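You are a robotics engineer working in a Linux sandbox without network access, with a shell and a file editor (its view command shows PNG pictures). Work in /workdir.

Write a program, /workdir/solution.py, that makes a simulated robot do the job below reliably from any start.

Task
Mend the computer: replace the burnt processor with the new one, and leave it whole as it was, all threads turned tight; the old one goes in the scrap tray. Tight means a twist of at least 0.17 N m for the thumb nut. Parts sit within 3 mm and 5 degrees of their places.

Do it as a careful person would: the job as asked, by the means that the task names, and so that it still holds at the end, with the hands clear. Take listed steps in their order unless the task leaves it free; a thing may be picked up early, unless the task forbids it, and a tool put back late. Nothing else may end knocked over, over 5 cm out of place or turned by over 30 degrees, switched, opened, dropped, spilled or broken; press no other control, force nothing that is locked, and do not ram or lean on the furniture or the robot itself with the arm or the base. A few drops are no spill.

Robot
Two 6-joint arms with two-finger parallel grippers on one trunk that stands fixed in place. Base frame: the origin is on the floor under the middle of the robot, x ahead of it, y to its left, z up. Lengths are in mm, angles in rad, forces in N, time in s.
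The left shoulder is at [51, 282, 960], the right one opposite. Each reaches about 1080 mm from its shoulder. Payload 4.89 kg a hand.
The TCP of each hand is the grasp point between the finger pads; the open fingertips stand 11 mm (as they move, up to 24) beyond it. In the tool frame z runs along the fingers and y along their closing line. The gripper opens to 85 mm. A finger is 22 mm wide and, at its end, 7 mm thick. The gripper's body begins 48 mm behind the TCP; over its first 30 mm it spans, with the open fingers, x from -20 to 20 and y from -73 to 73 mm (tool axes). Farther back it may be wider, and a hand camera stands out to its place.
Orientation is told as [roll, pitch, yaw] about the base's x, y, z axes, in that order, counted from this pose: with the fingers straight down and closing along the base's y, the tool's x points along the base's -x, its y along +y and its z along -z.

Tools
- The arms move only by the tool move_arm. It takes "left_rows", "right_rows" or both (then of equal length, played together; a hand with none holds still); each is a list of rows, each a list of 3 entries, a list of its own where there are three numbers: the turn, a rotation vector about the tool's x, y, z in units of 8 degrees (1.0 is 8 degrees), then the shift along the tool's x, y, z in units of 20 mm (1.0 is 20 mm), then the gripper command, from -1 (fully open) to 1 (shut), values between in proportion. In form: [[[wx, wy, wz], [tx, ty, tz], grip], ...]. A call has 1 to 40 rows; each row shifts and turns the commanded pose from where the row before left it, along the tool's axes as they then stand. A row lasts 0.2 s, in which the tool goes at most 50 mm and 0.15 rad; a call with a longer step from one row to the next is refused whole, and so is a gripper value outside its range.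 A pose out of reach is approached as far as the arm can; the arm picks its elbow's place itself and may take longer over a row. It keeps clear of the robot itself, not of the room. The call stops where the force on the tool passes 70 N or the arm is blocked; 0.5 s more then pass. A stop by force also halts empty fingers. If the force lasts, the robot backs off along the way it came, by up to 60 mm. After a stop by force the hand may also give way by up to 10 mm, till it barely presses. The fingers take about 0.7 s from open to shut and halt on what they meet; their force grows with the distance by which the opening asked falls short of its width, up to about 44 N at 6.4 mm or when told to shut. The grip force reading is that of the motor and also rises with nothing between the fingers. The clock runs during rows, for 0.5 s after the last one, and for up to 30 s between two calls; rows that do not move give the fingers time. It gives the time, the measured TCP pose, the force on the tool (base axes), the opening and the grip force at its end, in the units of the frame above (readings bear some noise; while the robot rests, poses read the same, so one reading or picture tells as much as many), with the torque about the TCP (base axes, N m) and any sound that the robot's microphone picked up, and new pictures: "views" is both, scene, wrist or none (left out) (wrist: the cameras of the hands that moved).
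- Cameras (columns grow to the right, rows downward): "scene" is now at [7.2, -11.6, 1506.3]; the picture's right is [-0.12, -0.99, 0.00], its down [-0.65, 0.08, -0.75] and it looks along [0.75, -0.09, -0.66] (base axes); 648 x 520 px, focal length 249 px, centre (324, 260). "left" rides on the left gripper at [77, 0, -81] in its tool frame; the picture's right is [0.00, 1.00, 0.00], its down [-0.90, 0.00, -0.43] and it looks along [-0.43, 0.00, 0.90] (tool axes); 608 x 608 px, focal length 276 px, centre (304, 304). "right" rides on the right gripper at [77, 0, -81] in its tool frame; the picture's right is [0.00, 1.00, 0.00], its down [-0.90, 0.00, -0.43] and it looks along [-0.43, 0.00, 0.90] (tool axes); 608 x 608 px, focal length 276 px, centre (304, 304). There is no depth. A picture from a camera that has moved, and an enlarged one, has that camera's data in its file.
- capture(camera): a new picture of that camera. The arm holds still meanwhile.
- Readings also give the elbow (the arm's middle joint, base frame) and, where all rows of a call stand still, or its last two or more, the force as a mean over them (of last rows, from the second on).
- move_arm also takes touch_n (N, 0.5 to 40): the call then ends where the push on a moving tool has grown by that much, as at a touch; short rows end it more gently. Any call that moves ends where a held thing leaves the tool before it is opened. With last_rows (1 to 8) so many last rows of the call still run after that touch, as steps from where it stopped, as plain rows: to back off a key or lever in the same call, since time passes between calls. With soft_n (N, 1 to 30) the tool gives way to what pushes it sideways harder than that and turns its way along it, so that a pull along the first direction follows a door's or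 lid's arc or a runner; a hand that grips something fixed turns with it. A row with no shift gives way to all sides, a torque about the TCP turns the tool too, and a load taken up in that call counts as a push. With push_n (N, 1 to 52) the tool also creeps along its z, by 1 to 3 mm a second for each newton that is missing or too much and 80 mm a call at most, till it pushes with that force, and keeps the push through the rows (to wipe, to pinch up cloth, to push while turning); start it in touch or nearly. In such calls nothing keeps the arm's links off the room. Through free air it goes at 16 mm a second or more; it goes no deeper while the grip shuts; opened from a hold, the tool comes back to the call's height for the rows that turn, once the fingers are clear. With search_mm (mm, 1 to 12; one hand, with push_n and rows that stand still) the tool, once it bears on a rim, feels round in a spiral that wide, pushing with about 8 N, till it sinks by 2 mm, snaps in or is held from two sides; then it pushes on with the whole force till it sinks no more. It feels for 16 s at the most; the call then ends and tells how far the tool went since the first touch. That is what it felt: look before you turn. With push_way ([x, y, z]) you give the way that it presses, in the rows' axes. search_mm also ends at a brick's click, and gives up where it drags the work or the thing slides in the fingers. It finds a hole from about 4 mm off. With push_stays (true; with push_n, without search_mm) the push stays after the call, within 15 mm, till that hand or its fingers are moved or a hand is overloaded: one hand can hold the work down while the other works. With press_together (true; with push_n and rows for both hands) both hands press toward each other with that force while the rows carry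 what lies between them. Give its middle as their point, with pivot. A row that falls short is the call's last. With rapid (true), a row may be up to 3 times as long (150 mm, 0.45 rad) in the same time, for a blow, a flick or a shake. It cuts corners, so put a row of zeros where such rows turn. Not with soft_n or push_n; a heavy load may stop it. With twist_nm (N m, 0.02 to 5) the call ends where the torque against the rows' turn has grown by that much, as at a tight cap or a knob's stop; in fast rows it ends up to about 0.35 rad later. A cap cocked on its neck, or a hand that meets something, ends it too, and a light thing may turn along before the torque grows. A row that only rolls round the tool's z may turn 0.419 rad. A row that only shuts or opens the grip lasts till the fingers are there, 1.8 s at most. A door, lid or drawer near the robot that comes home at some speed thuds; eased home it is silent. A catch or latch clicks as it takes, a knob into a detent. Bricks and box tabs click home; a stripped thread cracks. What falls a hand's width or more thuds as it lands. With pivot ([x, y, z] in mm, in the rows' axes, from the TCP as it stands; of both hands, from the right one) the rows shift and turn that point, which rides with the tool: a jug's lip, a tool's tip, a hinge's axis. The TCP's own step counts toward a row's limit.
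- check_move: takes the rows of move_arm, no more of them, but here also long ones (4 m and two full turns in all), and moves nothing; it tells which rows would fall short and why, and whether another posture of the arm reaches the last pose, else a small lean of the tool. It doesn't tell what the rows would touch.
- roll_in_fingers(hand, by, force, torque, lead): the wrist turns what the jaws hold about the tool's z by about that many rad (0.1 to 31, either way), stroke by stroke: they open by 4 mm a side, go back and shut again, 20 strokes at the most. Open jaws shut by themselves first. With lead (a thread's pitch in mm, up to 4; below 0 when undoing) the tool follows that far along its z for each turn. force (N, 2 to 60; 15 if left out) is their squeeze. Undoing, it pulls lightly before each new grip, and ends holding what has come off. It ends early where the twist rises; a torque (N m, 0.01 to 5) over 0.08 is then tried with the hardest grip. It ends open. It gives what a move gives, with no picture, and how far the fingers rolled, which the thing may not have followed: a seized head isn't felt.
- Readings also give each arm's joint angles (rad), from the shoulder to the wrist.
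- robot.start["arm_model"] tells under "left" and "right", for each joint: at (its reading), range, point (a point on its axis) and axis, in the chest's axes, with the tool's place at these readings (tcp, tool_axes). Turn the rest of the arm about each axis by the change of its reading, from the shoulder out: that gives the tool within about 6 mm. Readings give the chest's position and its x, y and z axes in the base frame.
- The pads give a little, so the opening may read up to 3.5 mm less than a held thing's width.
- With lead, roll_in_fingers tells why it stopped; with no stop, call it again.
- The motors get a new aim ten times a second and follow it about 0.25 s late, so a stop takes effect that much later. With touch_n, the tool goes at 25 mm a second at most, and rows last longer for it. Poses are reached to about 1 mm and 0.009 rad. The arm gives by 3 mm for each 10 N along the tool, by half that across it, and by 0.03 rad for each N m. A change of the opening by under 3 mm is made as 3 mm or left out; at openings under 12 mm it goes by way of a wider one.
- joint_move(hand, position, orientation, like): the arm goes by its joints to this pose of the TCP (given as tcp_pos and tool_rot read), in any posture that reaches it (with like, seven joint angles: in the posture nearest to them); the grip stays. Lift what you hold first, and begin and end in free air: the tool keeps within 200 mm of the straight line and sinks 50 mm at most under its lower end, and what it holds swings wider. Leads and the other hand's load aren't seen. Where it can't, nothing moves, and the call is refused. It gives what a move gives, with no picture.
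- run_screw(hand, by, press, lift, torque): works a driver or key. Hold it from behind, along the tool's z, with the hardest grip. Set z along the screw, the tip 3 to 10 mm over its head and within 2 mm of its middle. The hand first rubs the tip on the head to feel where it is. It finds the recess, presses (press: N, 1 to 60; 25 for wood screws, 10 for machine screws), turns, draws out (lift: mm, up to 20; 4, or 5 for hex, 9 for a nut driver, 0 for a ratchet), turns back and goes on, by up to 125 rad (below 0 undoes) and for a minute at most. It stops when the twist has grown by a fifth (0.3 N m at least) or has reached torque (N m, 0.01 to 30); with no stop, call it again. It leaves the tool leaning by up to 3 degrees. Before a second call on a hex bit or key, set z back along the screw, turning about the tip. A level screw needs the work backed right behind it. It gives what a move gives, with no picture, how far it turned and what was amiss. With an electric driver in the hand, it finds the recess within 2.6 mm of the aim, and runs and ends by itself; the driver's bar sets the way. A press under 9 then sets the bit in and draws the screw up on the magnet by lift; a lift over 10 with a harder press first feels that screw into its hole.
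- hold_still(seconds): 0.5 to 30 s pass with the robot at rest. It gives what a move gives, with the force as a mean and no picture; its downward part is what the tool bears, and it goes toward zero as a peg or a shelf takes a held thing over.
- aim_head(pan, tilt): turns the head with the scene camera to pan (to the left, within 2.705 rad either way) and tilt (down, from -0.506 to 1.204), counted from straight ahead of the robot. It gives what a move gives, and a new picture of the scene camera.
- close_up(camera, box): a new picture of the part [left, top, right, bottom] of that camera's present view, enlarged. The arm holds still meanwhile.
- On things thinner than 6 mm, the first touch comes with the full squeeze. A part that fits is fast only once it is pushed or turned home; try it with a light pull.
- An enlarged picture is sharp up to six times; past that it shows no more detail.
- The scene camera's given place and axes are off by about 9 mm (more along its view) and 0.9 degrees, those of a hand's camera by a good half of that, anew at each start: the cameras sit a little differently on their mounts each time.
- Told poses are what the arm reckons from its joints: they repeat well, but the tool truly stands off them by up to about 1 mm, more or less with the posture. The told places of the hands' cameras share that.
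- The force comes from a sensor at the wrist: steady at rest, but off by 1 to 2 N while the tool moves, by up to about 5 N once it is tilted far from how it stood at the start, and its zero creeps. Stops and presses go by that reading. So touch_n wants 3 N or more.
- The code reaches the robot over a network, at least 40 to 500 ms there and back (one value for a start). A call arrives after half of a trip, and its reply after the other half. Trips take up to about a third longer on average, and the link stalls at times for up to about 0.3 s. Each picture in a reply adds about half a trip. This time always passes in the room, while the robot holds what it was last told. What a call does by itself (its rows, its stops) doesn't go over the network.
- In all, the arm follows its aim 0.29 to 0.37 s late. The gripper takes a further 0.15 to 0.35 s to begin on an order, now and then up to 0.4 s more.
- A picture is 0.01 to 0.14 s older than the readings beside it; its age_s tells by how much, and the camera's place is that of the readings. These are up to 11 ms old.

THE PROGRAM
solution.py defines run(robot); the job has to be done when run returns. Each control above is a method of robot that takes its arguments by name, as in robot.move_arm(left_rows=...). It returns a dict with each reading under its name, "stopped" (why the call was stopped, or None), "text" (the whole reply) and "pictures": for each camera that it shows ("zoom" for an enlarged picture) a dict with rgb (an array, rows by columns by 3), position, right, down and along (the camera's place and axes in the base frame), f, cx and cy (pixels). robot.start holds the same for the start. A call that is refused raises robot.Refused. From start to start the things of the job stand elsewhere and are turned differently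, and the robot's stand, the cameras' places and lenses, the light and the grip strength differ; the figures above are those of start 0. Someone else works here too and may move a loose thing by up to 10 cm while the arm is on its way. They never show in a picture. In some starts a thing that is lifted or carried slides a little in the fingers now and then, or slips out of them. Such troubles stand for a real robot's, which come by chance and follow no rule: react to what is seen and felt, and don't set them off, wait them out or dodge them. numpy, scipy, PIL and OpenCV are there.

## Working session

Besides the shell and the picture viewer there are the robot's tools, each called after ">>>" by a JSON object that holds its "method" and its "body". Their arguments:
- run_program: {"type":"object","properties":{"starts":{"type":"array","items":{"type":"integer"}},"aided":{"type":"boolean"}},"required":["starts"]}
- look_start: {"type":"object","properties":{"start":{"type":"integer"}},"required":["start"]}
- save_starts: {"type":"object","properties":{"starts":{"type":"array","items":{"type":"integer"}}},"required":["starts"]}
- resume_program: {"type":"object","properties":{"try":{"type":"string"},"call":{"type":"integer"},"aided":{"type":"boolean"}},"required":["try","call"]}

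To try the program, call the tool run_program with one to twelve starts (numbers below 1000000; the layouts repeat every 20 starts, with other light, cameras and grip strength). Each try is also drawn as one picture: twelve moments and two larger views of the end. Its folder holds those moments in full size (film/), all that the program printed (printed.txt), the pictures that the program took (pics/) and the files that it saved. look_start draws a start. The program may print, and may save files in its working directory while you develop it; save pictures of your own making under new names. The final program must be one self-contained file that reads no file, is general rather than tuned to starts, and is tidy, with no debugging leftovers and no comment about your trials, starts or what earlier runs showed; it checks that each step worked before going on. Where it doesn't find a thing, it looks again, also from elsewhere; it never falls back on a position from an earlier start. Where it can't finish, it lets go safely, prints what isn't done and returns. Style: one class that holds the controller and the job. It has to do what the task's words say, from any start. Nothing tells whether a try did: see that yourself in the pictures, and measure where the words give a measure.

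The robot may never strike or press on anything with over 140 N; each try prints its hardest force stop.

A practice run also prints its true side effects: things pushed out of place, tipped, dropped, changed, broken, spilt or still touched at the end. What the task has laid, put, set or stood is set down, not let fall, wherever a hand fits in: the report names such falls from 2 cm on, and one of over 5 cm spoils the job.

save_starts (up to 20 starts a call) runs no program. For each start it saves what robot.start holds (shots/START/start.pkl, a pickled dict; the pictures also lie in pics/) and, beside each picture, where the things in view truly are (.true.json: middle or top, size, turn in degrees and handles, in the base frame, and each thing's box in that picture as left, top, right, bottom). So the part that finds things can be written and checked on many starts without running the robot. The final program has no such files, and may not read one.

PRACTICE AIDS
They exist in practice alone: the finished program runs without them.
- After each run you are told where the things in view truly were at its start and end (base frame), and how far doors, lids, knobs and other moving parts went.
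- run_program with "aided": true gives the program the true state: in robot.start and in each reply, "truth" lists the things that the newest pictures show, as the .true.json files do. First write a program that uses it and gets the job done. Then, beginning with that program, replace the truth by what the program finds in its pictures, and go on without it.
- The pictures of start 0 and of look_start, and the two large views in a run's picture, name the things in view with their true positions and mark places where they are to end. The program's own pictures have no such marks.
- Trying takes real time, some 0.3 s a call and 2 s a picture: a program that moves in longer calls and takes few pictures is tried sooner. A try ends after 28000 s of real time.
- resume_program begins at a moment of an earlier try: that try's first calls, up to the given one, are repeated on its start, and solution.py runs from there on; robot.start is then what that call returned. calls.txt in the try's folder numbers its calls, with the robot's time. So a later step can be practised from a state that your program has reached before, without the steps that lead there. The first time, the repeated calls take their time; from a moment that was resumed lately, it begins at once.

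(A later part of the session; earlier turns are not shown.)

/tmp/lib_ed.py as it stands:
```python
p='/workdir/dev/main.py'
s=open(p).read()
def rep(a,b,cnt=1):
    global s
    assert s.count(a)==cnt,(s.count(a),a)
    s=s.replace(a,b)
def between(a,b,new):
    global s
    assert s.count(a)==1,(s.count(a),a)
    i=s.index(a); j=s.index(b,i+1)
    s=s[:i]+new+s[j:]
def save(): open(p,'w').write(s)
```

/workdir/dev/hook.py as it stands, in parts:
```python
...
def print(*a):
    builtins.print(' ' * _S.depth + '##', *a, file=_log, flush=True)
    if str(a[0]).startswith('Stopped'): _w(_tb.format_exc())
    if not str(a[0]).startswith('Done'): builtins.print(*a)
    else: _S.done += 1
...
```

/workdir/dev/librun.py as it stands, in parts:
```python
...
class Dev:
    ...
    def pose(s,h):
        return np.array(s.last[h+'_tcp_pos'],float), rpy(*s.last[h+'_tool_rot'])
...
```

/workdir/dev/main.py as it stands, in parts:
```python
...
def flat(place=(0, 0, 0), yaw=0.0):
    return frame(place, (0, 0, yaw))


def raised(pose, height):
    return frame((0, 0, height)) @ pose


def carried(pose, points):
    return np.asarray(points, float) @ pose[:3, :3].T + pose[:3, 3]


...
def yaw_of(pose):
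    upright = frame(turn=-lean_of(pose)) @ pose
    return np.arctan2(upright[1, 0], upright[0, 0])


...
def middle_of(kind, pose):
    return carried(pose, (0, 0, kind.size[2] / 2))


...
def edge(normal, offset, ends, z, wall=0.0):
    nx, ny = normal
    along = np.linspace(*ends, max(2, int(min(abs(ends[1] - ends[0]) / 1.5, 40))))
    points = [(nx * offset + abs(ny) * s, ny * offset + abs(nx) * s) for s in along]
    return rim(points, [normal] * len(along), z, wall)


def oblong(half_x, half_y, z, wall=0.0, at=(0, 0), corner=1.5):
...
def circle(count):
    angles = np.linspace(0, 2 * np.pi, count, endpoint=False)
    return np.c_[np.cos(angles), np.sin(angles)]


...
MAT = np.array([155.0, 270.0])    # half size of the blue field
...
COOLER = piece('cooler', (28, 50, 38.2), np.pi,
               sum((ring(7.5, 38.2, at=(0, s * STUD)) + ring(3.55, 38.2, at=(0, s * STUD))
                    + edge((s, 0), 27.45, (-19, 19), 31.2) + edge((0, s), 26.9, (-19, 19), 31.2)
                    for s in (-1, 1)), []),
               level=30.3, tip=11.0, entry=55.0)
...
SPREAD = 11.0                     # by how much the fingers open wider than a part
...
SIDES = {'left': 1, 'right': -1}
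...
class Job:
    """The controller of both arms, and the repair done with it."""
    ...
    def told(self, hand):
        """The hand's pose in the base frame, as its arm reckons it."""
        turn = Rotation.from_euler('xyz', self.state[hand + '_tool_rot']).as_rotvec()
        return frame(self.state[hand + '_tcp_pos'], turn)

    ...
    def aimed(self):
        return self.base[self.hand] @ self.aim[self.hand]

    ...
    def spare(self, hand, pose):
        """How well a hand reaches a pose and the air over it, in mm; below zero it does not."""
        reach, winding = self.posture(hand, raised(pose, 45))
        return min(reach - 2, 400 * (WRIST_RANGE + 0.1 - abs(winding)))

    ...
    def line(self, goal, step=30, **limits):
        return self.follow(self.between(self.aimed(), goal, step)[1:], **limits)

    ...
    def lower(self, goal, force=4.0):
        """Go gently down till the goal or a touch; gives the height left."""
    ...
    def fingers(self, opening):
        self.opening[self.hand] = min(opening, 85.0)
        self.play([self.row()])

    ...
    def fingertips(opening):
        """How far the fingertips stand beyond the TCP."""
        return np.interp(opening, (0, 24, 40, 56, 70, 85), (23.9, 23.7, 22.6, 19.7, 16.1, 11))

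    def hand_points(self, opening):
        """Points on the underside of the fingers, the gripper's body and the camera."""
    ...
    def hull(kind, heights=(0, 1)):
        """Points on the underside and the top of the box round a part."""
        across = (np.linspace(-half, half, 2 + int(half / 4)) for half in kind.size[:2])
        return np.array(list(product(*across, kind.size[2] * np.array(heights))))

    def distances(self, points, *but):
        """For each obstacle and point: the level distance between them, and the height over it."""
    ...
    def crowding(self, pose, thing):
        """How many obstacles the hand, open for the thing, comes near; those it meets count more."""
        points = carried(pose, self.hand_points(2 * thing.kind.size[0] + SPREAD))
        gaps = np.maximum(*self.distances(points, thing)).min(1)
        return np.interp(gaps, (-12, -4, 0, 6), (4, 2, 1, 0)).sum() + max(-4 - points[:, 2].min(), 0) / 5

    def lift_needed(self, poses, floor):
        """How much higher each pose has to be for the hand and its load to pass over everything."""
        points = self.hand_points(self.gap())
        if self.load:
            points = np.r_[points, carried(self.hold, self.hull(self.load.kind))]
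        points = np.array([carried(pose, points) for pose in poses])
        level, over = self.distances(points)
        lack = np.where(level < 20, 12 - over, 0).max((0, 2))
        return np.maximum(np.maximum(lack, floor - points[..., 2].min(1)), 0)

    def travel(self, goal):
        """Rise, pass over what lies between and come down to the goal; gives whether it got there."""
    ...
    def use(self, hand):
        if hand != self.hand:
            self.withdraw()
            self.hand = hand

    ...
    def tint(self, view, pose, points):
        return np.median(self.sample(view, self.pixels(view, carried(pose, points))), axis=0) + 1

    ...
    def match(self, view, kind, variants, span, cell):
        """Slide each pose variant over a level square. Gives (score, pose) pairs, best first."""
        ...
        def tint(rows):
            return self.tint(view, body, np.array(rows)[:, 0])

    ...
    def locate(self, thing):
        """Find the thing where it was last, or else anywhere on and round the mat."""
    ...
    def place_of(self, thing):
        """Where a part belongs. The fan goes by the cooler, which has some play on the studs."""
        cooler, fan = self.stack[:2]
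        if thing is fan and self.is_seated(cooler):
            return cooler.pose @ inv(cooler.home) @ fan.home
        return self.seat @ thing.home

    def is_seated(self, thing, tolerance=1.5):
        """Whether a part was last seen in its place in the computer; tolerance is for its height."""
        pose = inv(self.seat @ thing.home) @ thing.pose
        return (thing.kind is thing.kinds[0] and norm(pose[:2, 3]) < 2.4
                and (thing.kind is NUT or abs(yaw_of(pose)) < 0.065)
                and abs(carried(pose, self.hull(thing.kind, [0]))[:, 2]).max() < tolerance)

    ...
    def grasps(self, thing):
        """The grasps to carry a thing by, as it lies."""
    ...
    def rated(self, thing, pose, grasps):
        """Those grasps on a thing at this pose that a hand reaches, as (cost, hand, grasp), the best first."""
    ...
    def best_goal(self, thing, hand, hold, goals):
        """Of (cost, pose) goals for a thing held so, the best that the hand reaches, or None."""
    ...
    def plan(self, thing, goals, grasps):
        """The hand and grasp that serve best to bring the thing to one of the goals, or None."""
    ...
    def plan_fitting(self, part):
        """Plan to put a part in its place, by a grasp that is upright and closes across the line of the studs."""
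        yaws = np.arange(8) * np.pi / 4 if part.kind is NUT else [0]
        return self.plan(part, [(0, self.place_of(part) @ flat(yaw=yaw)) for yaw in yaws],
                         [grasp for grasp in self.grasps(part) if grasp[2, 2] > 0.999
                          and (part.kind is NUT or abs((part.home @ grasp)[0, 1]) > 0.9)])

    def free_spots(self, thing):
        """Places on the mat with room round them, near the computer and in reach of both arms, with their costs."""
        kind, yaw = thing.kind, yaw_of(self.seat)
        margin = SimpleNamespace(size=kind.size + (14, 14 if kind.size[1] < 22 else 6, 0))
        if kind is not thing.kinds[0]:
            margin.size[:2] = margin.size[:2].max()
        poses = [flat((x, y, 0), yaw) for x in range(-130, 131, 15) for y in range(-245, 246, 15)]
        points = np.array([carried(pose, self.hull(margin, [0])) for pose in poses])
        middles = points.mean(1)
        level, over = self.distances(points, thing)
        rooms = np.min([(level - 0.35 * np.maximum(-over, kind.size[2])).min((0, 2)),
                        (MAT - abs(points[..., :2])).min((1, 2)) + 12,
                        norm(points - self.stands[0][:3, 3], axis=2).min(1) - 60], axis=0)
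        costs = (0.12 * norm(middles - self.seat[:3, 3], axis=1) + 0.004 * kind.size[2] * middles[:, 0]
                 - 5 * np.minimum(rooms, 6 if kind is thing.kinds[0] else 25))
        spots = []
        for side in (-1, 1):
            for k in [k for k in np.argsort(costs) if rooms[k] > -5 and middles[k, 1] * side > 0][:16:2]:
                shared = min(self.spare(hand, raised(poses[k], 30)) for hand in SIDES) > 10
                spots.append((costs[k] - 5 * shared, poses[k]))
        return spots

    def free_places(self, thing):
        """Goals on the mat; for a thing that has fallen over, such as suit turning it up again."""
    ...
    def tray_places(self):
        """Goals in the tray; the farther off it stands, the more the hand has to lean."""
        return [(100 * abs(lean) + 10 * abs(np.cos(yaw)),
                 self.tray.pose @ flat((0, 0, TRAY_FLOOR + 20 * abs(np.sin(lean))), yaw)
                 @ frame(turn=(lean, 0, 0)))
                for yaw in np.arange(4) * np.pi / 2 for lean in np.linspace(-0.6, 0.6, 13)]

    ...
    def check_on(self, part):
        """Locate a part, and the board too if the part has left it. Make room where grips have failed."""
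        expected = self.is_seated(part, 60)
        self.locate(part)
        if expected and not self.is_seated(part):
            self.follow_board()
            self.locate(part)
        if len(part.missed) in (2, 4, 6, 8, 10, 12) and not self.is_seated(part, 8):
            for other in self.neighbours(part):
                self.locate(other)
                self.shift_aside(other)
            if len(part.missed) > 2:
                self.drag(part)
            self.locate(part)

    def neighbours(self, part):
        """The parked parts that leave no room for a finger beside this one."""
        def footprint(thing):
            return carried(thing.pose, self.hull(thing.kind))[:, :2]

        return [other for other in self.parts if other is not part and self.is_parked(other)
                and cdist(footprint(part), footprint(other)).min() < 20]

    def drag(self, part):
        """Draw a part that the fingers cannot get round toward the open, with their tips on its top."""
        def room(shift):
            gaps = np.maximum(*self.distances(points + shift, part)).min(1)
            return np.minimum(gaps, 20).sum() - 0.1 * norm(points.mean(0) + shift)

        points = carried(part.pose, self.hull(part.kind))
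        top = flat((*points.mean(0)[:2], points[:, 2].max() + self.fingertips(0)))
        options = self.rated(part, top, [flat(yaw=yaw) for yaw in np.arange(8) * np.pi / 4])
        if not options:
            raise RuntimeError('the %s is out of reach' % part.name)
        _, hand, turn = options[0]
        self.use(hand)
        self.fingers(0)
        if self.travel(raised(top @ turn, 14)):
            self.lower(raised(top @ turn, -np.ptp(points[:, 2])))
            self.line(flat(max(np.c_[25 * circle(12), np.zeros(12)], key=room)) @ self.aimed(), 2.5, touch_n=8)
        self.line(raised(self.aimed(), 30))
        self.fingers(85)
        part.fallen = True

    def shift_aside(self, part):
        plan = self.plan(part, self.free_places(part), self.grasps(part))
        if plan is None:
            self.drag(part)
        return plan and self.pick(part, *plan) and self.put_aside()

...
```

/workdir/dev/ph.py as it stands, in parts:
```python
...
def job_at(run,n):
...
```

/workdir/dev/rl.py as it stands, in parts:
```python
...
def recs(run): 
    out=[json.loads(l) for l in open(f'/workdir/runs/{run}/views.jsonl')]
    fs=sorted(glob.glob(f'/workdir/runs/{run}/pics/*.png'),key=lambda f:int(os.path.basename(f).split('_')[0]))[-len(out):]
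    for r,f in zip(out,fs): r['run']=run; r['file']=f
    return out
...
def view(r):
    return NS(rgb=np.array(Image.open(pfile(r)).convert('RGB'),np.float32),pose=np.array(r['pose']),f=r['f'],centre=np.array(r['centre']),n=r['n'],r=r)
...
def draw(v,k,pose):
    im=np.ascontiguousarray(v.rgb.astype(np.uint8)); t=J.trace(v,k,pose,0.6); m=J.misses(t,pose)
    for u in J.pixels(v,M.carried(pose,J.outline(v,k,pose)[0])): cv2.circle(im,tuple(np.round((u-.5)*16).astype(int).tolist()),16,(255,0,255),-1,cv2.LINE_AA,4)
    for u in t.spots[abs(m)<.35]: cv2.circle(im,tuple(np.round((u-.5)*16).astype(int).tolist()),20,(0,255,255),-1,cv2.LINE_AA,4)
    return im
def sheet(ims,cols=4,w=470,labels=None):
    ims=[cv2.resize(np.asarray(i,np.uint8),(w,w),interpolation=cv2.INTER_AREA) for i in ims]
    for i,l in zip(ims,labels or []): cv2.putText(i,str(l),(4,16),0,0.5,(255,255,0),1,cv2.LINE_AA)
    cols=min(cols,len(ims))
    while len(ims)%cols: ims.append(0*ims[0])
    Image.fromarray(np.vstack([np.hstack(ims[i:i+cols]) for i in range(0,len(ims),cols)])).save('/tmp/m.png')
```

```bash
cd /workdir; cat > /tmp/e.py <<'EOF'
exec(open('/tmp/lib_ed.py').read())
between('''        """How many obstacles the hand''',"    def lift_needed",'''        """How many obstacles the hand, open for the thing, comes near; those it meets count more."""
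        points = carried(pose, self.hand_points(2 * thing.kind.size[0] + SPREAD))
        level, over = self.distances(points, thing)
        gaps = np.maximum(level, 3 * (over + 4)).min(1)
        sunk = max(-4 - points[:, 2].min(), 0) / 3
        return np.interp(gaps, (-6, -1, 1, 6), (4, 3, 1, 0)).sum() + sunk

''')
between('''        if len(part.missed) in (2, 4, 6''',"    def neighbours",'''        if part.missed and len(part.missed) % 2 == 0 and not self.is_seated(part, 8):
            neighbours = self.neighbours(part)
            for other in neighbours:
                self.locate(other)
                self.shift_aside(other)
            if len(part.missed) > 2 or not neighbours:
                self.drag(part)
            self.locate(part)

''')
between('''        def room(shift):''',"    def shift_aside",'''        def room(shift):
            gaps = np.maximum(*self.distances(points + shift, part)).min(1)
            costs = [cost for cost, _, _ in self.rated(part, flat(shift) @ part.pose, self.grasps(part))]
            return np.minimum(gaps, 20).sum() - 0.1 * norm(points.mean(0) + shift) - 0.2 * min([300] + costs)

        points = carried(part.pose, self.hull(part.kind))
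        top = flat((*points.mean(0)[:2], points[:, 2].max() + self.fingertips(0)))
        options = self.rated(part, top, [flat(yaw=yaw) for yaw in np.arange(8) * np.pi / 4])
        if not options:
            raise RuntimeError('the %s is out of reach' % part.name)
        _, hand, turn = options[0]
        shift = max(np.c_[25 * circle(12), np.zeros(12)], key=room)
        self.use(hand)
        self.fingers(0)
        if self.travel(raised(top @ turn, 14)):
            self.lower(raised(top @ turn, -np.ptp(points[:, 2])))
            self.line(flat(shift) @ self.aimed(), 2, push_n=7, touch_n=15)
        self.aim[hand] = self.told(hand)
        self.line(raised(self.aimed(), 30))
        self.fingers(85)
        part.fallen = True

''')
rep('''0.004 * kind.size[2] * middles[:, 0]
''','''0.004 * kind.size[2] * middles[:, 0]
                 + 0.2 * np.maximum(-80 - middles[:, 0], 0)
''')
save()
EOF
python3 /tmp/e.py
cat > /tmp/t7.py <<'EOF'
exec(open('/workdir/dev/ph.py').read().split("if __name__=='__main__':\n    S")[0])
import importlib
for run in ('020_start6','020_start9'):
  for mod in ('main_026b','main'):
    M=importlib.import_module(mod); print(run,mod)
    j=job_at(run,0+[json.loads(l) for l in open(f'/workdir/runs/{run}/states.jsonl')][0]['n']); j.opening={'left':85,'right':85}
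    for part in j.stack[::-1]:
        t0=time.time(); goals=j.free_places(part); h,g=j.plan(part,goals,j.grasps(part)); c,goal=j.best_goal(part,h,inv(g),goals)
        print('  ',part.name,h,tw(part.pose@g).round(0),'crowd %.1f'%j.crowding(part.pose@g,part),'->',tw(goal).round(0),round(c),'%.1fs'%(time.time()-t0)); part.pose=goal; j.hand=h
    part=j.burnt; goals=j.tray_places(); h,g=j.plan(part,goals,j.grasps(part)); c,goal=j.best_goal(part,h,inv(g),goals)
    print('  ',part.name,h,tw(part.pose@g).round(0),'crowd %.1f'%j.crowding(part.pose@g,part),'->',tw(goal).round(0),round(c)); part.pose=goal
    for part in [j.new]+j.stack:
        h,g=j.plan_fitting(part); print('  ',part.name,h,tw(part.pose@g).round(0),'crowd %.1f'%j.crowding(part.pose@g,part),'%.1f'%j.crowding(j.place_of(part)@g,part)); part.pose=j.place_of(part)
EOF
python3 /tmp/t7.py
```

```text
020_start6 main_026b
   second nut right [-60. -42. 104.   0.   0.  30.] crowd 0.0 -> [-130.  130.    0.    0.    0.    0.] -25 1.1s
   first nut right [-60.  42. 104.   0.   0.   0.] crowd 0.0 -> [-70. 130.   0.   0.   0.   0.] -22 1.0s
   clamp bar right [-60.   0.  93.   0.   0.  90.] crowd 1.6 -> [-100. -185.    0.    0.    0.    0.] -12 0.4s
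   fan right [-60.   0.  83.   0.   0.  90.] crowd 0.6 -> [-115.  190.    0.    0.    0.    0.] -14 0.4s
   cooler right [-60.   0.  61.   0.   0.  90.] crowd 0.0 -> [ -25. -185.    0.    0.    0.    0.] -8 0.5s
   burnt processor right [-60.   0.  44.   0.   0.  90.] crowd 0.0 -> [  98. -190.    4.    0.    0.  -90.] 54
   new processor left [ 90. 170.  28.   0.   0. -90.] crowd 0.1 0.0
   cooler right [ -25. -185.   31.    0.    0.   90.] crowd 0.0 0.0
   fan right [-115.  190.   27.    0.    0.   90.] crowd 0.0 0.6
   clamp bar right [-100. -185.   24.    0.    0.   90.] crowd 0.0 1.6
   first nut right [-70. 130.  29.   0.   0.   0.] crowd 0.0 0.0
   second nut right [-130.  130.   29.    0.    0.   30.] crowd 0.0 0.0
020_start6 main
   second nut right [-60. -42. 104.   0.   0.  60.] crowd 0.0 -> [-70. 130.   0.   0.   0.   0.] -22 1.1s
   first nut right [-60.  42. 104.   0.   0.   0.] crowd 0.0 -> [ -70. -155.    0.    0.    0.    0.] -20 1.1s
   clamp bar right [-60.   0.  93.   0.   0.  90.] crowd 0.0 -> [ -10. -185.    0.    0.    0.    0.] -4 0.4s
   fan left [-60.   0.  83.   0.   0. -90.] crowd 0.7 -> [-70. 190.   0.   0.   0.   0.] -13 0.4sTraceback (most recent call last):
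  File "/tmp/t7.py", line 8, in <module>
    t0=time.time(); goals=j.free_places(part); h,g=j.plan(part,goals,j.grasps(part)); c,goal=j.best_goal(part,h,inv(g),goals)
                                               ^^^
TypeError: cannot unpack non-iterable NoneType object
```

```bash
cd /workdir; for r in runs/025_start* runs/026_start* runs/020_start* runs/019_start*; do python3 - "$r" <<'EOF'
import sys,re
r=sys.argv[1]
try: L=open(r+'/log.txt').read().split('\n')
except: sys.exit()
for i,l in enumerate(L):
    if 'has slipped' in l:
        test=any('TEST DROP' in x for x in L[max(0,i-6):i])
        hov=[x.strip() for x in L[max(0,i-14):i] if '> hover' in x or '> pick' in x]
        pos=[x.strip() for x in L[max(0,i-4):i] if re.match(r' *\.\d+ ',x)]
        name=l.split('The ')[1].split(' has')[0]
        tr=None
        for x in L[i:i+600]:
            if '< inspect True' in x and {'fan':'fan','cooler':'cooler','clamp bar':'bar'}.get(name,'nut' if 'nut' in name else 'chip') in x and 'TRUE' in x: tr=x.strip()[15:]; break
        sl=[x.strip() for x in L[i:i+600] if '> inspect '+name in x][:1]
        print(r[5:],'TEST' if test else 'NATURAL',name,'|',sl and sl[0].split('[')[1].split(' y')[0],'|',hov and hov[-1][:30],'|',tr)
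EOF
done
```

```text
Traceback (most recent call last):
  File "<stdin>", line 15, in <module>
IndexError: list index out of range
Traceback (most recent call last):
  File "<stdin>", line 15, in <module>
IndexError: list index out of range
Traceback (most recent call last):
  File "<stdin>", line 15, in <module>
IndexError: list index out of range
Traceback (most recent call last):
  File "<stdin>", line 15, in <module>
IndexError: list index out of range
Traceback (most recent call last):
  File "<stdin>", line 15, in <module>
IndexError: list index out of range
Traceback (most recent call last):
  File "<stdin>", line 15, in <module>
IndexError: list index out of range
Traceback (most recent call last):
  File "<stdin>", line 15, in <module>
IndexError: list index out of range
Traceback (most recent call last):
  File "<stdin>", line 15, in <module>
IndexError: list index out of range
Traceback (most recent call last):
  File "<stdin>", line 15, in <module>
IndexError: list index out of range
Traceback (most recent call last):
  File "<stdin>", line 15, in <module>
IndexError: list index out of range
Traceback (most recent call last):
  File "<stdin>", line 15, in <module>
IndexError: list index out of range
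Traceback (most recent call last):
  File "<stdin>", line 15, in <module>
IndexError: list index out of range
Traceback (most recent call last):
  File "<stdin>", line 15, in <module>
IndexError: list index out of range
Traceback (most recent call last):
  File "<stdin>", line 15, in <module>
IndexError: list index out of range
Traceback (most recent call last):
  File "<stdin>", line 15, in <module>
IndexError: list index out of range
Traceback (most recent call last):
  File "<stdin>", line 15, in <module>
IndexError: list index out of range
Traceback (most recent call last):
  File "<stdin>", line 15, in <module>
IndexError: list index out of range
Traceback (most recent call last):
  File "<stdin>", line 15, in <module>
IndexError: list index out of range
Traceback (most recent call last):
  File "<stdin>", line 15, in <module>
IndexError: list index out of range
Traceback (most recent call last):
  File "<stdin>", line 15, in <module>
IndexError: list index out of range
Traceback (most recent call last):
  File "<stdin>", line 15, in <module>
IndexError: list index out of range
Traceback (most recent call last):
  File "<stdin>", line 15, in <module>
IndexError: list index out of range
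Traceback (most recent call last):
  File "<stdin>", line 15, in <module>
IndexError: list index out of range
```

```bash
cd /workdir; cat > dev/slips.py <<'EOF'
import sys,re,glob
for r in sorted(sum((glob.glob('/workdir/runs/'+a+'*') for a in sys.argv[1:]),[])):
    try: L=open(r+'/log.txt').read().split('\n')
    except: continue
    for i,l in enumerate(L):
        if 'has slipped' in l:
            test=any('TEST DROP' in x for x in L[max(0,i-6):i])
            hov=[x.strip() for x in L[max(0,i-14):i] if '> hover' in x or '> pick' in x]
            name=l.split('The ')[1].split(' has')[0]
            frm=[x for x in L[:i] if 'confirm True' in x and {'fan':'fan','cooler':'cooler','clamp bar':'bar'}.get(name,'nut' if 'nut' in name else 'chip') in x][-1].split('[')[1].split(' y')[0]
            tr=None
            for x in L[i:i+600]:
                if '< inspect True' in x and {'fan':'fan','cooler':'cooler','clamp bar':'bar'}.get(name,'nut' if 'nut' in name else 'chip') in x and 'TRUE' in x: tr=x.strip()[15:].split('[')[0]+x.split('TRUE')[1]; break
            print(r[14:],'TEST' if test else 'NATURAL',name,'| from',frm,'| to',hov and hov[-1][9:].split(' y')[0],'|',tr)
EOF
python3 dev/slips.py 019 020 025 026
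```

```text
020_start19 NATURAL fan | from -114.4 191.1 -0.0 | to -60.1 1.1 55.8 | fan[-114.4 191.0 0..12 y0 t0]
025_start20 TEST burnt processor | from -60.1 -0.0 24.2 | to 100.0 -189.9 4.0 | chip_over[-21.4 -64.0 16..55 y90 t64]
025_start21 NATURAL burnt processor | from -59.8 0.1 24.2 | to 100.2 -189.8 4.0 | chip_over[3.6 -14.0 19..25 y169 t180]
025_start22 TEST fan | from -59.9 0.5 55.8 | to -115.0 190.0 0.0 | fan_side[-86.4 109.0 0..50 y-23 t90]
025_start22 TEST second nut | from -129.6 130.2 0.0 | to -59.9 -41.5 74.7 | nut_side[-60.4 42.0 75..90 y37 t0]
025_start23 TEST clamp bar | from -59.8 -0.1 68.7 | to -100.0 -185.0 0.0 | bar[-87.4 -110.0 0..62 y1 t33]
025_start24 TEST first nut | from -59.7 42.0 74.7 | to -130.0 130.0 0.0 | nut_side[-130.4 -156.0 0..15 y267 t0]
025_start25 NATURAL fan | from -59.4 0.6 55.8 | to -55.0 130.0 0.0 | fan[-45.4 115.0 0..12 y-1 t0]
025_start25 TEST second nut | from -129.7 130.2 0.0 | to -59.7 -41.3 74.7 | nut_side[-60.4 43.0 75..90 y92 t0]
025_start26 TEST second nut | from -59.7 -41.8 74.7 | to -130.0 130.0 0.0 | nut[-84.4 17.0 68..83 y34 t0]
025_start26 TEST burnt processor | from -59.8 0.3 24.2 | to 100.3 -189.9 4.0 | chip_over[27.6 -150.0 0..6 y235 t180]
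025_start27 NATURAL burnt processor | from -59.9 0.7 24.2 | to 100.0 -189.9 4.0 | chip[-25.4 -8.0 16..37 y5 t22]
025_start27 TEST burnt processor | from -25.4 -7.5 23.5 | to 100.1 -190.3 3.3 | chip_over[73.6 -112.0 0..15 y-38 t13]
025_start27 TEST first nut | from -70.4 130.2 0.0 | to -60.1 42.5 74.7 | nut_side[-93.4 106.0 -4..27 y65 t90]
025_start30 TEST fan | from -10.1 234.4 0.0 | to -60.4 0.8 55.8 | fan_over[-50.4 131.0 0..21 y200 t172]
025_start30 TEST clamp bar | from -69.7 160.5 0.0 | to -59.8 0.6 68.7 | bar[-69.4 150.0 0..6 y-2 t0]
025_start30 TEST first nut | from -130.0 131.5 0.0 | to -59.8 42.6 74.7 | nut_over[-124.4 93.0 -2..27 y218 t152]
025_start31 NATURAL cooler | from -60.3 -0.0 30.3 | to -55.0 -185.0 0.0 | None
025_start32 NATURAL fan | from -59.5 0.3 55.8 | to -115.0 190.0 0.0 | fan[-89.4 103.0 8..28 y-3 t9]
025_start32 TEST burnt processor | from -59.6 0.1 24.2 | to 100.6 -190.0 4.0 | chip_over[44.6 -115.0 0..23 y-63 t27]
025_start32 TEST new processor | from 90.6 170.1 8.0 | to -59.7 0.2 24.2 | chip[-7.4 57.0 16..35 y-3 t19]
025_start32 TEST first nut | from -69.4 130.1 0.0 | to -59.7 42.2 74.7 | nut[-66.4 111.0 0..15 y-83 t0]
025_start35 TEST clamp bar | from -60.1 0.6 68.7 | to -10.0 160.0 0.0 | bar_side[-49.4 101.0 15..32 y21 t90]
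025_start35 TEST fan | from -60.0 0.7 55.8 | to -115.0 190.0 0.0 | fan_side[-60.4 10.0 56..82 y-6 t13]
026_start20 TEST burnt processor | from -59.8 0.2 24.2 | to 100.1 -189.9 4.0 | chip_over[-22.4 -38.0 15..31 y154 t166]
026_start20 NATURAL burnt processor | from -35.4 -36.5 21.0 | to 100.2 -189.9 4.0 | chip_over[-35.4 -39.0 15..31 y153 t166]
026_start22 TEST fan | from -59.6 0.2 55.8 | to -115.0 190.0 0.0 | fan_side[-91.4 103.0 8..29 y-1 t9]
026_start22 TEST second nut | from -130.0 129.4 0.0 | to -59.9 -41.6 74.7 | nut[-80.4 8.0 67..85 y63 t4]
026_start24 TEST first nut | from -59.7 42.2 74.7 | to -130.0 130.0 0.0 | None
026_start25 TEST second nut | from -129.7 129.2 0.0 | to -59.8 -41.3 74.7 | None
026_start26 TEST second nut | from -59.9 -41.8 74.7 | to -130.0 130.0 0.0 | nut[-83.4 15.0 68..83 y35 t0]
026_start26 TEST burnt processor | from -59.5 -0.1 24.2 | to 100.3 -189.8 4.0 | None
026_start32 TEST burnt processor | from -60.2 0.6 24.2 | to 100.4 -189.8 4.0 | chip[38.6 -119.0 0..22 y65 t25]
026_start32 TEST new processor | from 90.2 170.4 8.0 | to -60.4 0.7 24.2 | chip[-31.4 40.0 16..35 y-10 t19]
026_start32 NATURAL new processor | from -10.5 145.1 0.0 | to -60.4 0.7 24.2 | chip[-10.4 144.0 0..6 y2 t0]
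026_start32 TEST first nut | from -69.9 129.9 0.0 | to -60.4 42.7 74.7 | nut[-68.4 109.0 0..15 y-81 t0]
026_start33 TEST fan | from -59.3 0.4 55.8 | to -115.0 -155.0 0.0 | fan_over[-80.4 -133.0 0..12 y184 t180]
026_start33 TEST new processor | from 90.4 170.1 8.0 | to -59.9 0.2 24.2 | chip[15.6 103.0 6..14 y3 t3]
026_start33 TEST cooler | from -115.0 220.5 0.0 | to -59.9 0.2 30.3 | cooler[-112.4 215.0 0..38 y1 t0]
026_start34 TEST second nut | from -130.7 129.6 0.0 | to -60.1 -41.9 74.7 | nut_side[-61.4 42.0 75..90 y-12 t0]
026_start35 TEST clamp bar | from -59.6 -0.2 68.7 | to -25.0 160.0 0.0 | bar[-5.4 78.0 0..36 y-4 t17]
026_start35 TEST fan | from -59.7 -0.1 55.8 | to -115.0 190.0 0.0 | fan[-58.4 9.0 56..80 y-5 t15]
026_start35 TEST new processor | from 90.5 170.0 8.2 | to -25.0 -155.0 0.0 | chip[-29.4 -153.0 0..6 y-4 t0]
026_start36 TEST burnt processor | from -59.9 0.3 24.2 | to 100.5 -189.5 4.0 | chip_over[-5.4 -43.0 15..31 y178 t166]
```

```bash
cd /workdir; cat > /tmp/e.py <<'EOF'
exec(open('/tmp/lib_ed.py').read())
rep('''                 + 0.2 * np.maximum(-80 - middles[:, 0], 0)
''','''                 + 0.5 * (kind.name == 'nut') * np.maximum(-80 - middles[:, 0], 0)
''')
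rep('''        spots = []
        for side in (-1, 1):
            for k in [k for k in np.argsort(costs) if rooms[k] > -5 and middles[k, 1] * side > 0][:16:2]:
''','''        roomy, spots = rooms > min(-5, rooms.max() - 6), []
        for side in (-1, 1):
            for k in [k for k in np.argsort(costs) if roomy[k] and middles[k, 1] * side > 0][:16:2]:
''')
save()
EOF
python3 /tmp/e.py
cat > /tmp/t7.py <<'EOF'
exec(open('/workdir/dev/ph.py').read().split("if __name__=='__main__':\n    S")[0])
import importlib
for run in sorted(os.listdir('/workdir/runs')):
  if run[:3] not in ('020','026'): continue
  for mod in ('main',):
    M=importlib.import_module(mod); out=[]
    j=job_at(run,0+[json.loads(l) for l in open(f'/workdir/runs/{run}/states.jsonl')][0]['n']); j.opening={'left':85,'right':85}
    for part in j.stack[::-1]:
        t0=time.time(); goals=j.free_places(part); p=j.plan(part,goals,j.grasps(part))
        if p is None: out.append('NONE'); continue
        h,g=p; c,goal=j.best_goal(part,h,inv(g),goals)
        out.append('%s %s(%d,%d) %d'%(part.kind.name,h[0],*goal[:2,3],c)); part.pose=goal; j.hand=h
    print(run,tw(j.base['left'])[[0,1,5]].round(),' | '.join(out),flush=True)
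EOF
python3 /tmp/t7.py
```

```text
020_start11 [-865.  -29.   -0.] nut r(-70,-155) -15 | nut l(-70,130) -17 | bar l(-130,160) -9 | fan l(-70,190) -7 | cooler r(-130,-230) 37
020_start12 [-815.   71.    0.] nut r(-70,145) -21 | nut r(-70,-155) -15 | bar r(-130,160) -15 | fan r(-70,205) -6 | cooler r(-130,-230) 37
020_start13 [-815.   20.    0.] nut r(-70,130) -22 | nut r(-70,-155) -20 | bar r(-130,160) -15 | fan r(-115,-215) -5 | cooler l(-55,220) -9
020_start14 [-815.  -30.    0.] nut r(-70,-155) -17 | nut l(-70,130) -22 | bar l(-130,160) -14 | fan l(-70,190) -7 | cooler l(-130,-230) 35
020_start15 [-812.  118.    0.] nut r(-70,130) -22 | nut r(-10,130) -16 | bar r(-130,160) -14 | fan r(-70,190) -13 | cooler r(-115,-185) -21
020_start16 [-814.  120.    0.] nut r(-70,130) -22 | nut r(-10,130) -16 | bar r(-130,160) -14 | fan r(-70,190) -13 | cooler r(-115,-185) -21
020_start17 [-815.   20.    0.] nut r(-70,130) -20 | nut r(-70,-155) -18 | bar r(-130,160) -12 | fan r(5,-155) -6 | cooler l(-55,220) -9
020_start18 [-815.   20.    0.] nut r(-70,130) -20 | nut r(-70,-155) -18 | bar r(-130,160) -12 | fan r(5,-155) -6 | cooler l(-55,220) -9
020_start19 [-815.   21.   -0.] nut r(-70,130) -22 | nut r(-70,-155) -20 | bar r(-130,160) -15 | fan r(5,-155) -6 | cooler l(-55,220) -9
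020_start29 [-815.   71.   -0.] nut r(-70,145) -21 | nut r(-70,-155) -15 | bar r(-130,160) -15 | fan r(-70,205) -6 | cooler r(-130,-230) 37
020_start6 [-816.   20.    0.] nut r(-70,130) -22 | nut r(-70,-155) -20 | bar r(-130,160) -15 | fan r(-115,-215) -5 | cooler l(-55,220) -9
020_start9 [-816.   70.   -0.] nut r(-70,145) -21 | nut r(-70,-155) -15 | bar r(-130,160) -15 | fan r(-70,205) -6 | cooler r(-130,-230) 37
026_start20 [-814.  120.    0.] nut r(-70,130) -22 | nut r(-10,130) -16 | bar r(-130,160) -14 | fan r(-70,190) -13 | cooler r(-115,-185) -21
026_start22 [-817.   20.    0.] nut r(-70,130) -20 | nut r(-70,-155) -18 | bar r(-130,160) -12 | fan r(5,-155) -6 | cooler l(-55,220) -9
026_start24 [-865.  -30.    0.] nut r(-70,-155) -15 | nut l(-70,130) -17 | bar l(-130,160) -9 | fan l(-70,190) -7 | cooler r(-130,-230) 36
026_start25 [-815.  -80.   -0.] nut r(-70,-155) -17 | nut l(-70,130) -17 | bar l(-130,-185) -12 | fan l(-115,190) -8 | cooler l(-25,220) -3
026_start26 [-816.   22.   -0.] nut r(-70,130) -22 | nut r(-70,-155) -20 | bar r(-130,160) -15 | fan r(5,-155) -6 | cooler l(-55,220) -8
026_start31 [-864.  -30.    0.] nut r(-70,-155) -15 | nut l(-70,130) -17 | bar l(-130,160) -9 | fan l(-70,190) -7 | cooler r(-130,-230) 36
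026_start32 [-816.   70.   -0.] nut r(-70,145) -21 | nut r(-70,-155) -15 | bar r(-130,160) -15 | fan r(-70,205) -6 | cooler r(-130,-230) 37
026_start33 [-814.   19.    0.] nut r(-70,130) -20 | nut r(-70,-155) -18 | bar r(-130,160) -12 | fan r(5,-155) -6 | cooler l(-55,220) -9
026_start34 [-814.  -30.    0.] nut r(-70,-155) -17 | nut l(-70,130) -22 | bar l(-130,160) -14 | fan l(-70,190) -7 | cooler l(-130,-230) 35
026_start35 [-815.  121.   -0.] nut r(-70,130) -22 | nut r(-10,130) -16 | bar r(-130,160) -14 | fan r(-70,190) -13 | cooler r(-115,-185) -21
026_start36 [-814.  121.   -0.] nut r(-70,130) -22 | nut r(-10,130) -16 | bar r(-130,160) -14 | fan r(-70,190) -13 | cooler r(-115,-185) -21
026_start37 [-815.   21.    0.] nut r(-70,130) -22 | nut r(-70,-155) -20 | bar r(-130,160) -15 | fan r(5,-155) -6 | cooler l(-55,220) -9
```

```bash
cd /workdir; cat > /tmp/e.py <<'EOF'
exec(open('/tmp/lib_ed.py').read())
between('''    def free_spots(self, thing):''','''    def free_places''','''    def free_spots(self, thing):
        """Places on the mat with room round them, near the computer and in reach, with their costs.

        The best one for the cooler is kept free for it. Nuts, which roll, keep off the table's edge.
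        """
        kind, yaw, cooler = thing.kind, yaw_of(self.seat), self.stack[0]
        margin = SimpleNamespace(size=kind.size + (14, 14 if kind.size[1] < 22 else 6, 0))
        if kind is not thing.kinds[0]:
            margin.size[:2] = margin.size[:2].max()
        poses = [flat((x, y, 0), yaw) for x in range(-130, 131, 15) for y in range(-245, 246, 15)]
        points = np.array([carried(pose, self.hull(margin, [0])) for pose in poses])
        middles = points.mean(1)
        level, over = self.distances(points, thing)
        rooms = np.min([(level - 0.35 * np.maximum(-over, kind.size[2])).min((0, 2)),
                        (MAT - abs(points[..., :2])).min((1, 2)) + 12,
                        norm(points - self.stands[0][:3, 3], axis=2).min(1) - 60], axis=0)
        if thing is not cooler and self.is_seated(cooler):
            kept = min(self.free_spots(cooler), key=first)[1]
            outside = abs(carried(inv(kept), points)) - COOLER.size - 20
            rooms = np.minimum(rooms, outside[..., :2].max(2).min(1))
        costs = (0.12 * norm(middles - self.seat[:3, 3], axis=1) + 0.004 * kind.size[2] * middles[:, 0]
                 + 0.5 * (kind.name == 'nut') * np.maximum(-80 - middles[:, 0], 0)
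                 - 5 * np.minimum(rooms, 6 if kind is thing.kinds[0] else 25))
        roomy, spots = rooms > min(-5, rooms.max() - 6), []
        for side in (-1, 1):
            for k in [k for k in np.argsort(costs) if roomy[k] and middles[k, 1] * side > 0][:16:2]:
                spares = [self.spare(hand, raised(poses[k], 30)) for hand in SIDES]
                spots.append((costs[k] - 5 * (min(spares) > 10) + 20 * (max(spares) < 10), poses[k]))
        return spots

''')
save()
EOF
python3 /tmp/e.py; python3 /tmp/t7.py
```

```text
020_start11 [-865.  -29.   -0.] nut r(-25,-155) -11 | nut l(-70,130) -17 | bar l(-130,160) -9 | fan l(-70,190) -7 | cooler l(-115,-185) -15
020_start12 [-815.   71.    0.] nut r(-25,130) -18 | nut r(-70,-155) -15 | bar r(-130,-185) -6 | fan r(5,-155) -6 | cooler r(-115,175) -28
020_start13 [-815.   20.    0.] nut r(-70,-155) -20 | nut l(-25,130) -19 | bar l(-130,-185) -6 | fan l(-10,235) 1 | cooler l(-115,175) -27
020_start14 [-815.  -30.    0.] nut r(-70,-155) -17 | nut r(-10,-155) -8 | bar r(-130,-185) -11 | fan r(-70,-215) -4 | cooler r(-115,175) -18
020_start15 [-812.  118.    0.] nut r(-25,130) -20 | nut r(-70,-155) -12 | bar r(-130,-185) -6 | fan r(5,-155) -6 | cooler r(-115,175) -28
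020_start16 [-814.  120.    0.] nut r(-25,130) -20 | nut r(-70,-155) -12 | bar r(-130,-185) -6 | fan r(5,-155) -6 | cooler r(-115,175) -28
020_start17 [-815.   20.    0.] nut r(-70,-155) -18 | nut l(-25,130) -19 | bar l(-130,-185) -6 | fan r(5,-155) -6 | cooler r(-115,175) -26
020_start18 [-815.   20.    0.] nut r(-70,-155) -18 | nut l(-25,130) -19 | bar l(-130,-185) -6 | fan r(5,-155) -6 | cooler r(-115,175) -26
020_start19 [-815.   21.   -0.] nut r(-70,-155) -20 | nut l(-25,130) -19 | bar l(-130,-185) -6 | fan l(-10,235) 1 | cooler l(-115,175) -27
020_start29 [-815.   71.   -0.] nut r(-25,130) -18 | nut r(-70,-155) -15 | bar r(-130,-185) -6 | fan r(5,-155) -6 | cooler r(-115,175) -28
020_start6 [-816.   20.    0.] nut r(-70,-155) -20 | nut l(-25,130) -19 | bar l(-130,-185) -6 | fan l(-10,235) 1 | cooler l(-115,175) -27
020_start9 [-816.   70.   -0.] nut r(-25,130) -18 | nut r(-70,-155) -15 | bar r(-130,-185) -6 | fan r(5,-155) -5 | cooler r(-115,175) -28
026_start20 [-814.  120.    0.] nut r(-25,130) -20 | nut r(-70,-155) -12 | bar r(-130,-185) -6 | fan r(5,-155) -6 | cooler r(-115,175) -28
026_start22 [-817.   20.    0.] nut r(-70,-155) -18 | nut l(-25,130) -19 | bar l(-130,-185) -6 | fan r(5,-155) -6 | cooler r(-115,175) -26
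026_start24 [-865.  -30.    0.] nut r(-25,-155) -11 | nut l(-70,130) -17 | bar l(-130,160) -9 | fan l(-70,190) -7 | cooler l(-115,-185) -16
026_start25 [-815.  -80.   -0.] nut r(-25,-155) -14 | nut l(-70,130) -17 | bar l(-130,160) -9 | fan l(-70,190) -7 | cooler l(-115,-185) -27
026_start26 [-816.   22.   -0.] nut r(-70,-155) -20 | nut l(-25,130) -19 | bar l(-130,-185) -6 | fan l(-10,235) 1 | cooler l(-115,175) -27
026_start31 [-864.  -30.    0.] nut r(-25,-155) -12 | nut l(-70,130) -17 | bar l(-130,160) -9 | fan l(-70,190) -7 | cooler l(-115,-185) -16
026_start32 [-816.   70.   -0.] nut r(-25,130) -18 | nut r(-70,-155) -15 | bar r(-130,-185) -6 | fan r(5,-155) -6 | cooler r(-115,175) -28
026_start33 [-814.   19.    0.] nut r(-70,-155) -18 | nut l(-25,130) -19 | bar l(-130,-185) -6 | fan r(5,-155) -6 | cooler r(-115,175) -26
026_start34 [-814.  -30.    0.] nut r(-70,-155) -17 | nut r(-10,-155) -8 | bar r(-130,-185) -10 | fan r(-70,-215) -4 | cooler l(-115,175) -27
026_start35 [-815.  121.   -0.] nut r(-25,130) -20 | nut r(-70,-155) -12 | bar r(-130,-185) -6 | fan r(5,-155) -6 | cooler r(-115,175) -28
026_start36 [-814.  121.   -0.] nut r(-25,130) -20 | nut r(-70,-155) -12 | bar r(-130,-185) -6 | fan r(5,-155) -6 | cooler r(-115,175) -28
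026_start37 [-815.   21.    0.] nut r(-70,-155) -20 | nut l(-25,130) -19 | bar l(-130,-185) -6 | fan l(-10,235) 1 | cooler l(-115,175) -27
```

```bash
cd /workdir; cat > /tmp/t8.py <<'EOF'
exec(open('/workdir/dev/c4.py').read().split("if __name__=='__main__':\n    test")[0])
old=M.Job.has_colours; ims=[]; labs=[]
def hc(self,thing,view,kind,pose):
    r=old(self,thing,view,kind,pose)
    if norm(M.middle_of(kind,pose)-(-21.4,-64,35))<10:
        body=pose@kind.body; eye=M.carried(inv(body),view.pose[:3,3]); facing=eye[2]/norm(eye)
        t=[self.tint(view,body,np.array(M.oblong(h,h,z*(facing>0),corner=.4*h))[:,0]).round() for h,z in ((18.2,2),(14,6),(3,6))]
        print('      hc',view.n,kn(kind),tw(pose).round(),r,'facing %.2f'%facing,t); ims.append(draw(view,kind,pose)); labs.append(view.n)
    return r
M.Job.has_colours=hc
test('025_start20','burnt',(252,254,256,258,261))
R={r['n']:r for r in recs('025_start20')}
sheet([view(R[n]).rgb for n in (252,254,256,258,261)]+ims[:3],labels=[252,254,256,258,261]+labs[:3],w=380)
EOF
python3 /tmp/t8.py
```

```text
   rec 252 6s [('chip', [-26.0, -67.0, 6.0, 23.0, 9.0, -4.0], 0.64)]
   rec 254 7s []
      hc 256 chip [-19. -67.  28. -69.   0.   2.] False facing 0.08 [array([131., 117., 104.], dtype=float32), array([184., 196., 199.], dtype=float32), array([160., 157., 126.], dtype=float32)]
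   rec 256 7s []
   rec 258 8s []
      hc 261 chip [-18. -69.  24.   0.   0.  13.] False facing 0.79 [array([115., 120.,  93.], dtype=float32), array([131., 121.,  85.], dtype=float32), array([32., 43., 44.], dtype=float32)]
   rec 261 6s []
025_start20 burnt (252, 254, 256, 258, 261) False chip [  7.48 -78.98  62.88   0.08  -0.23 -37.37]
```

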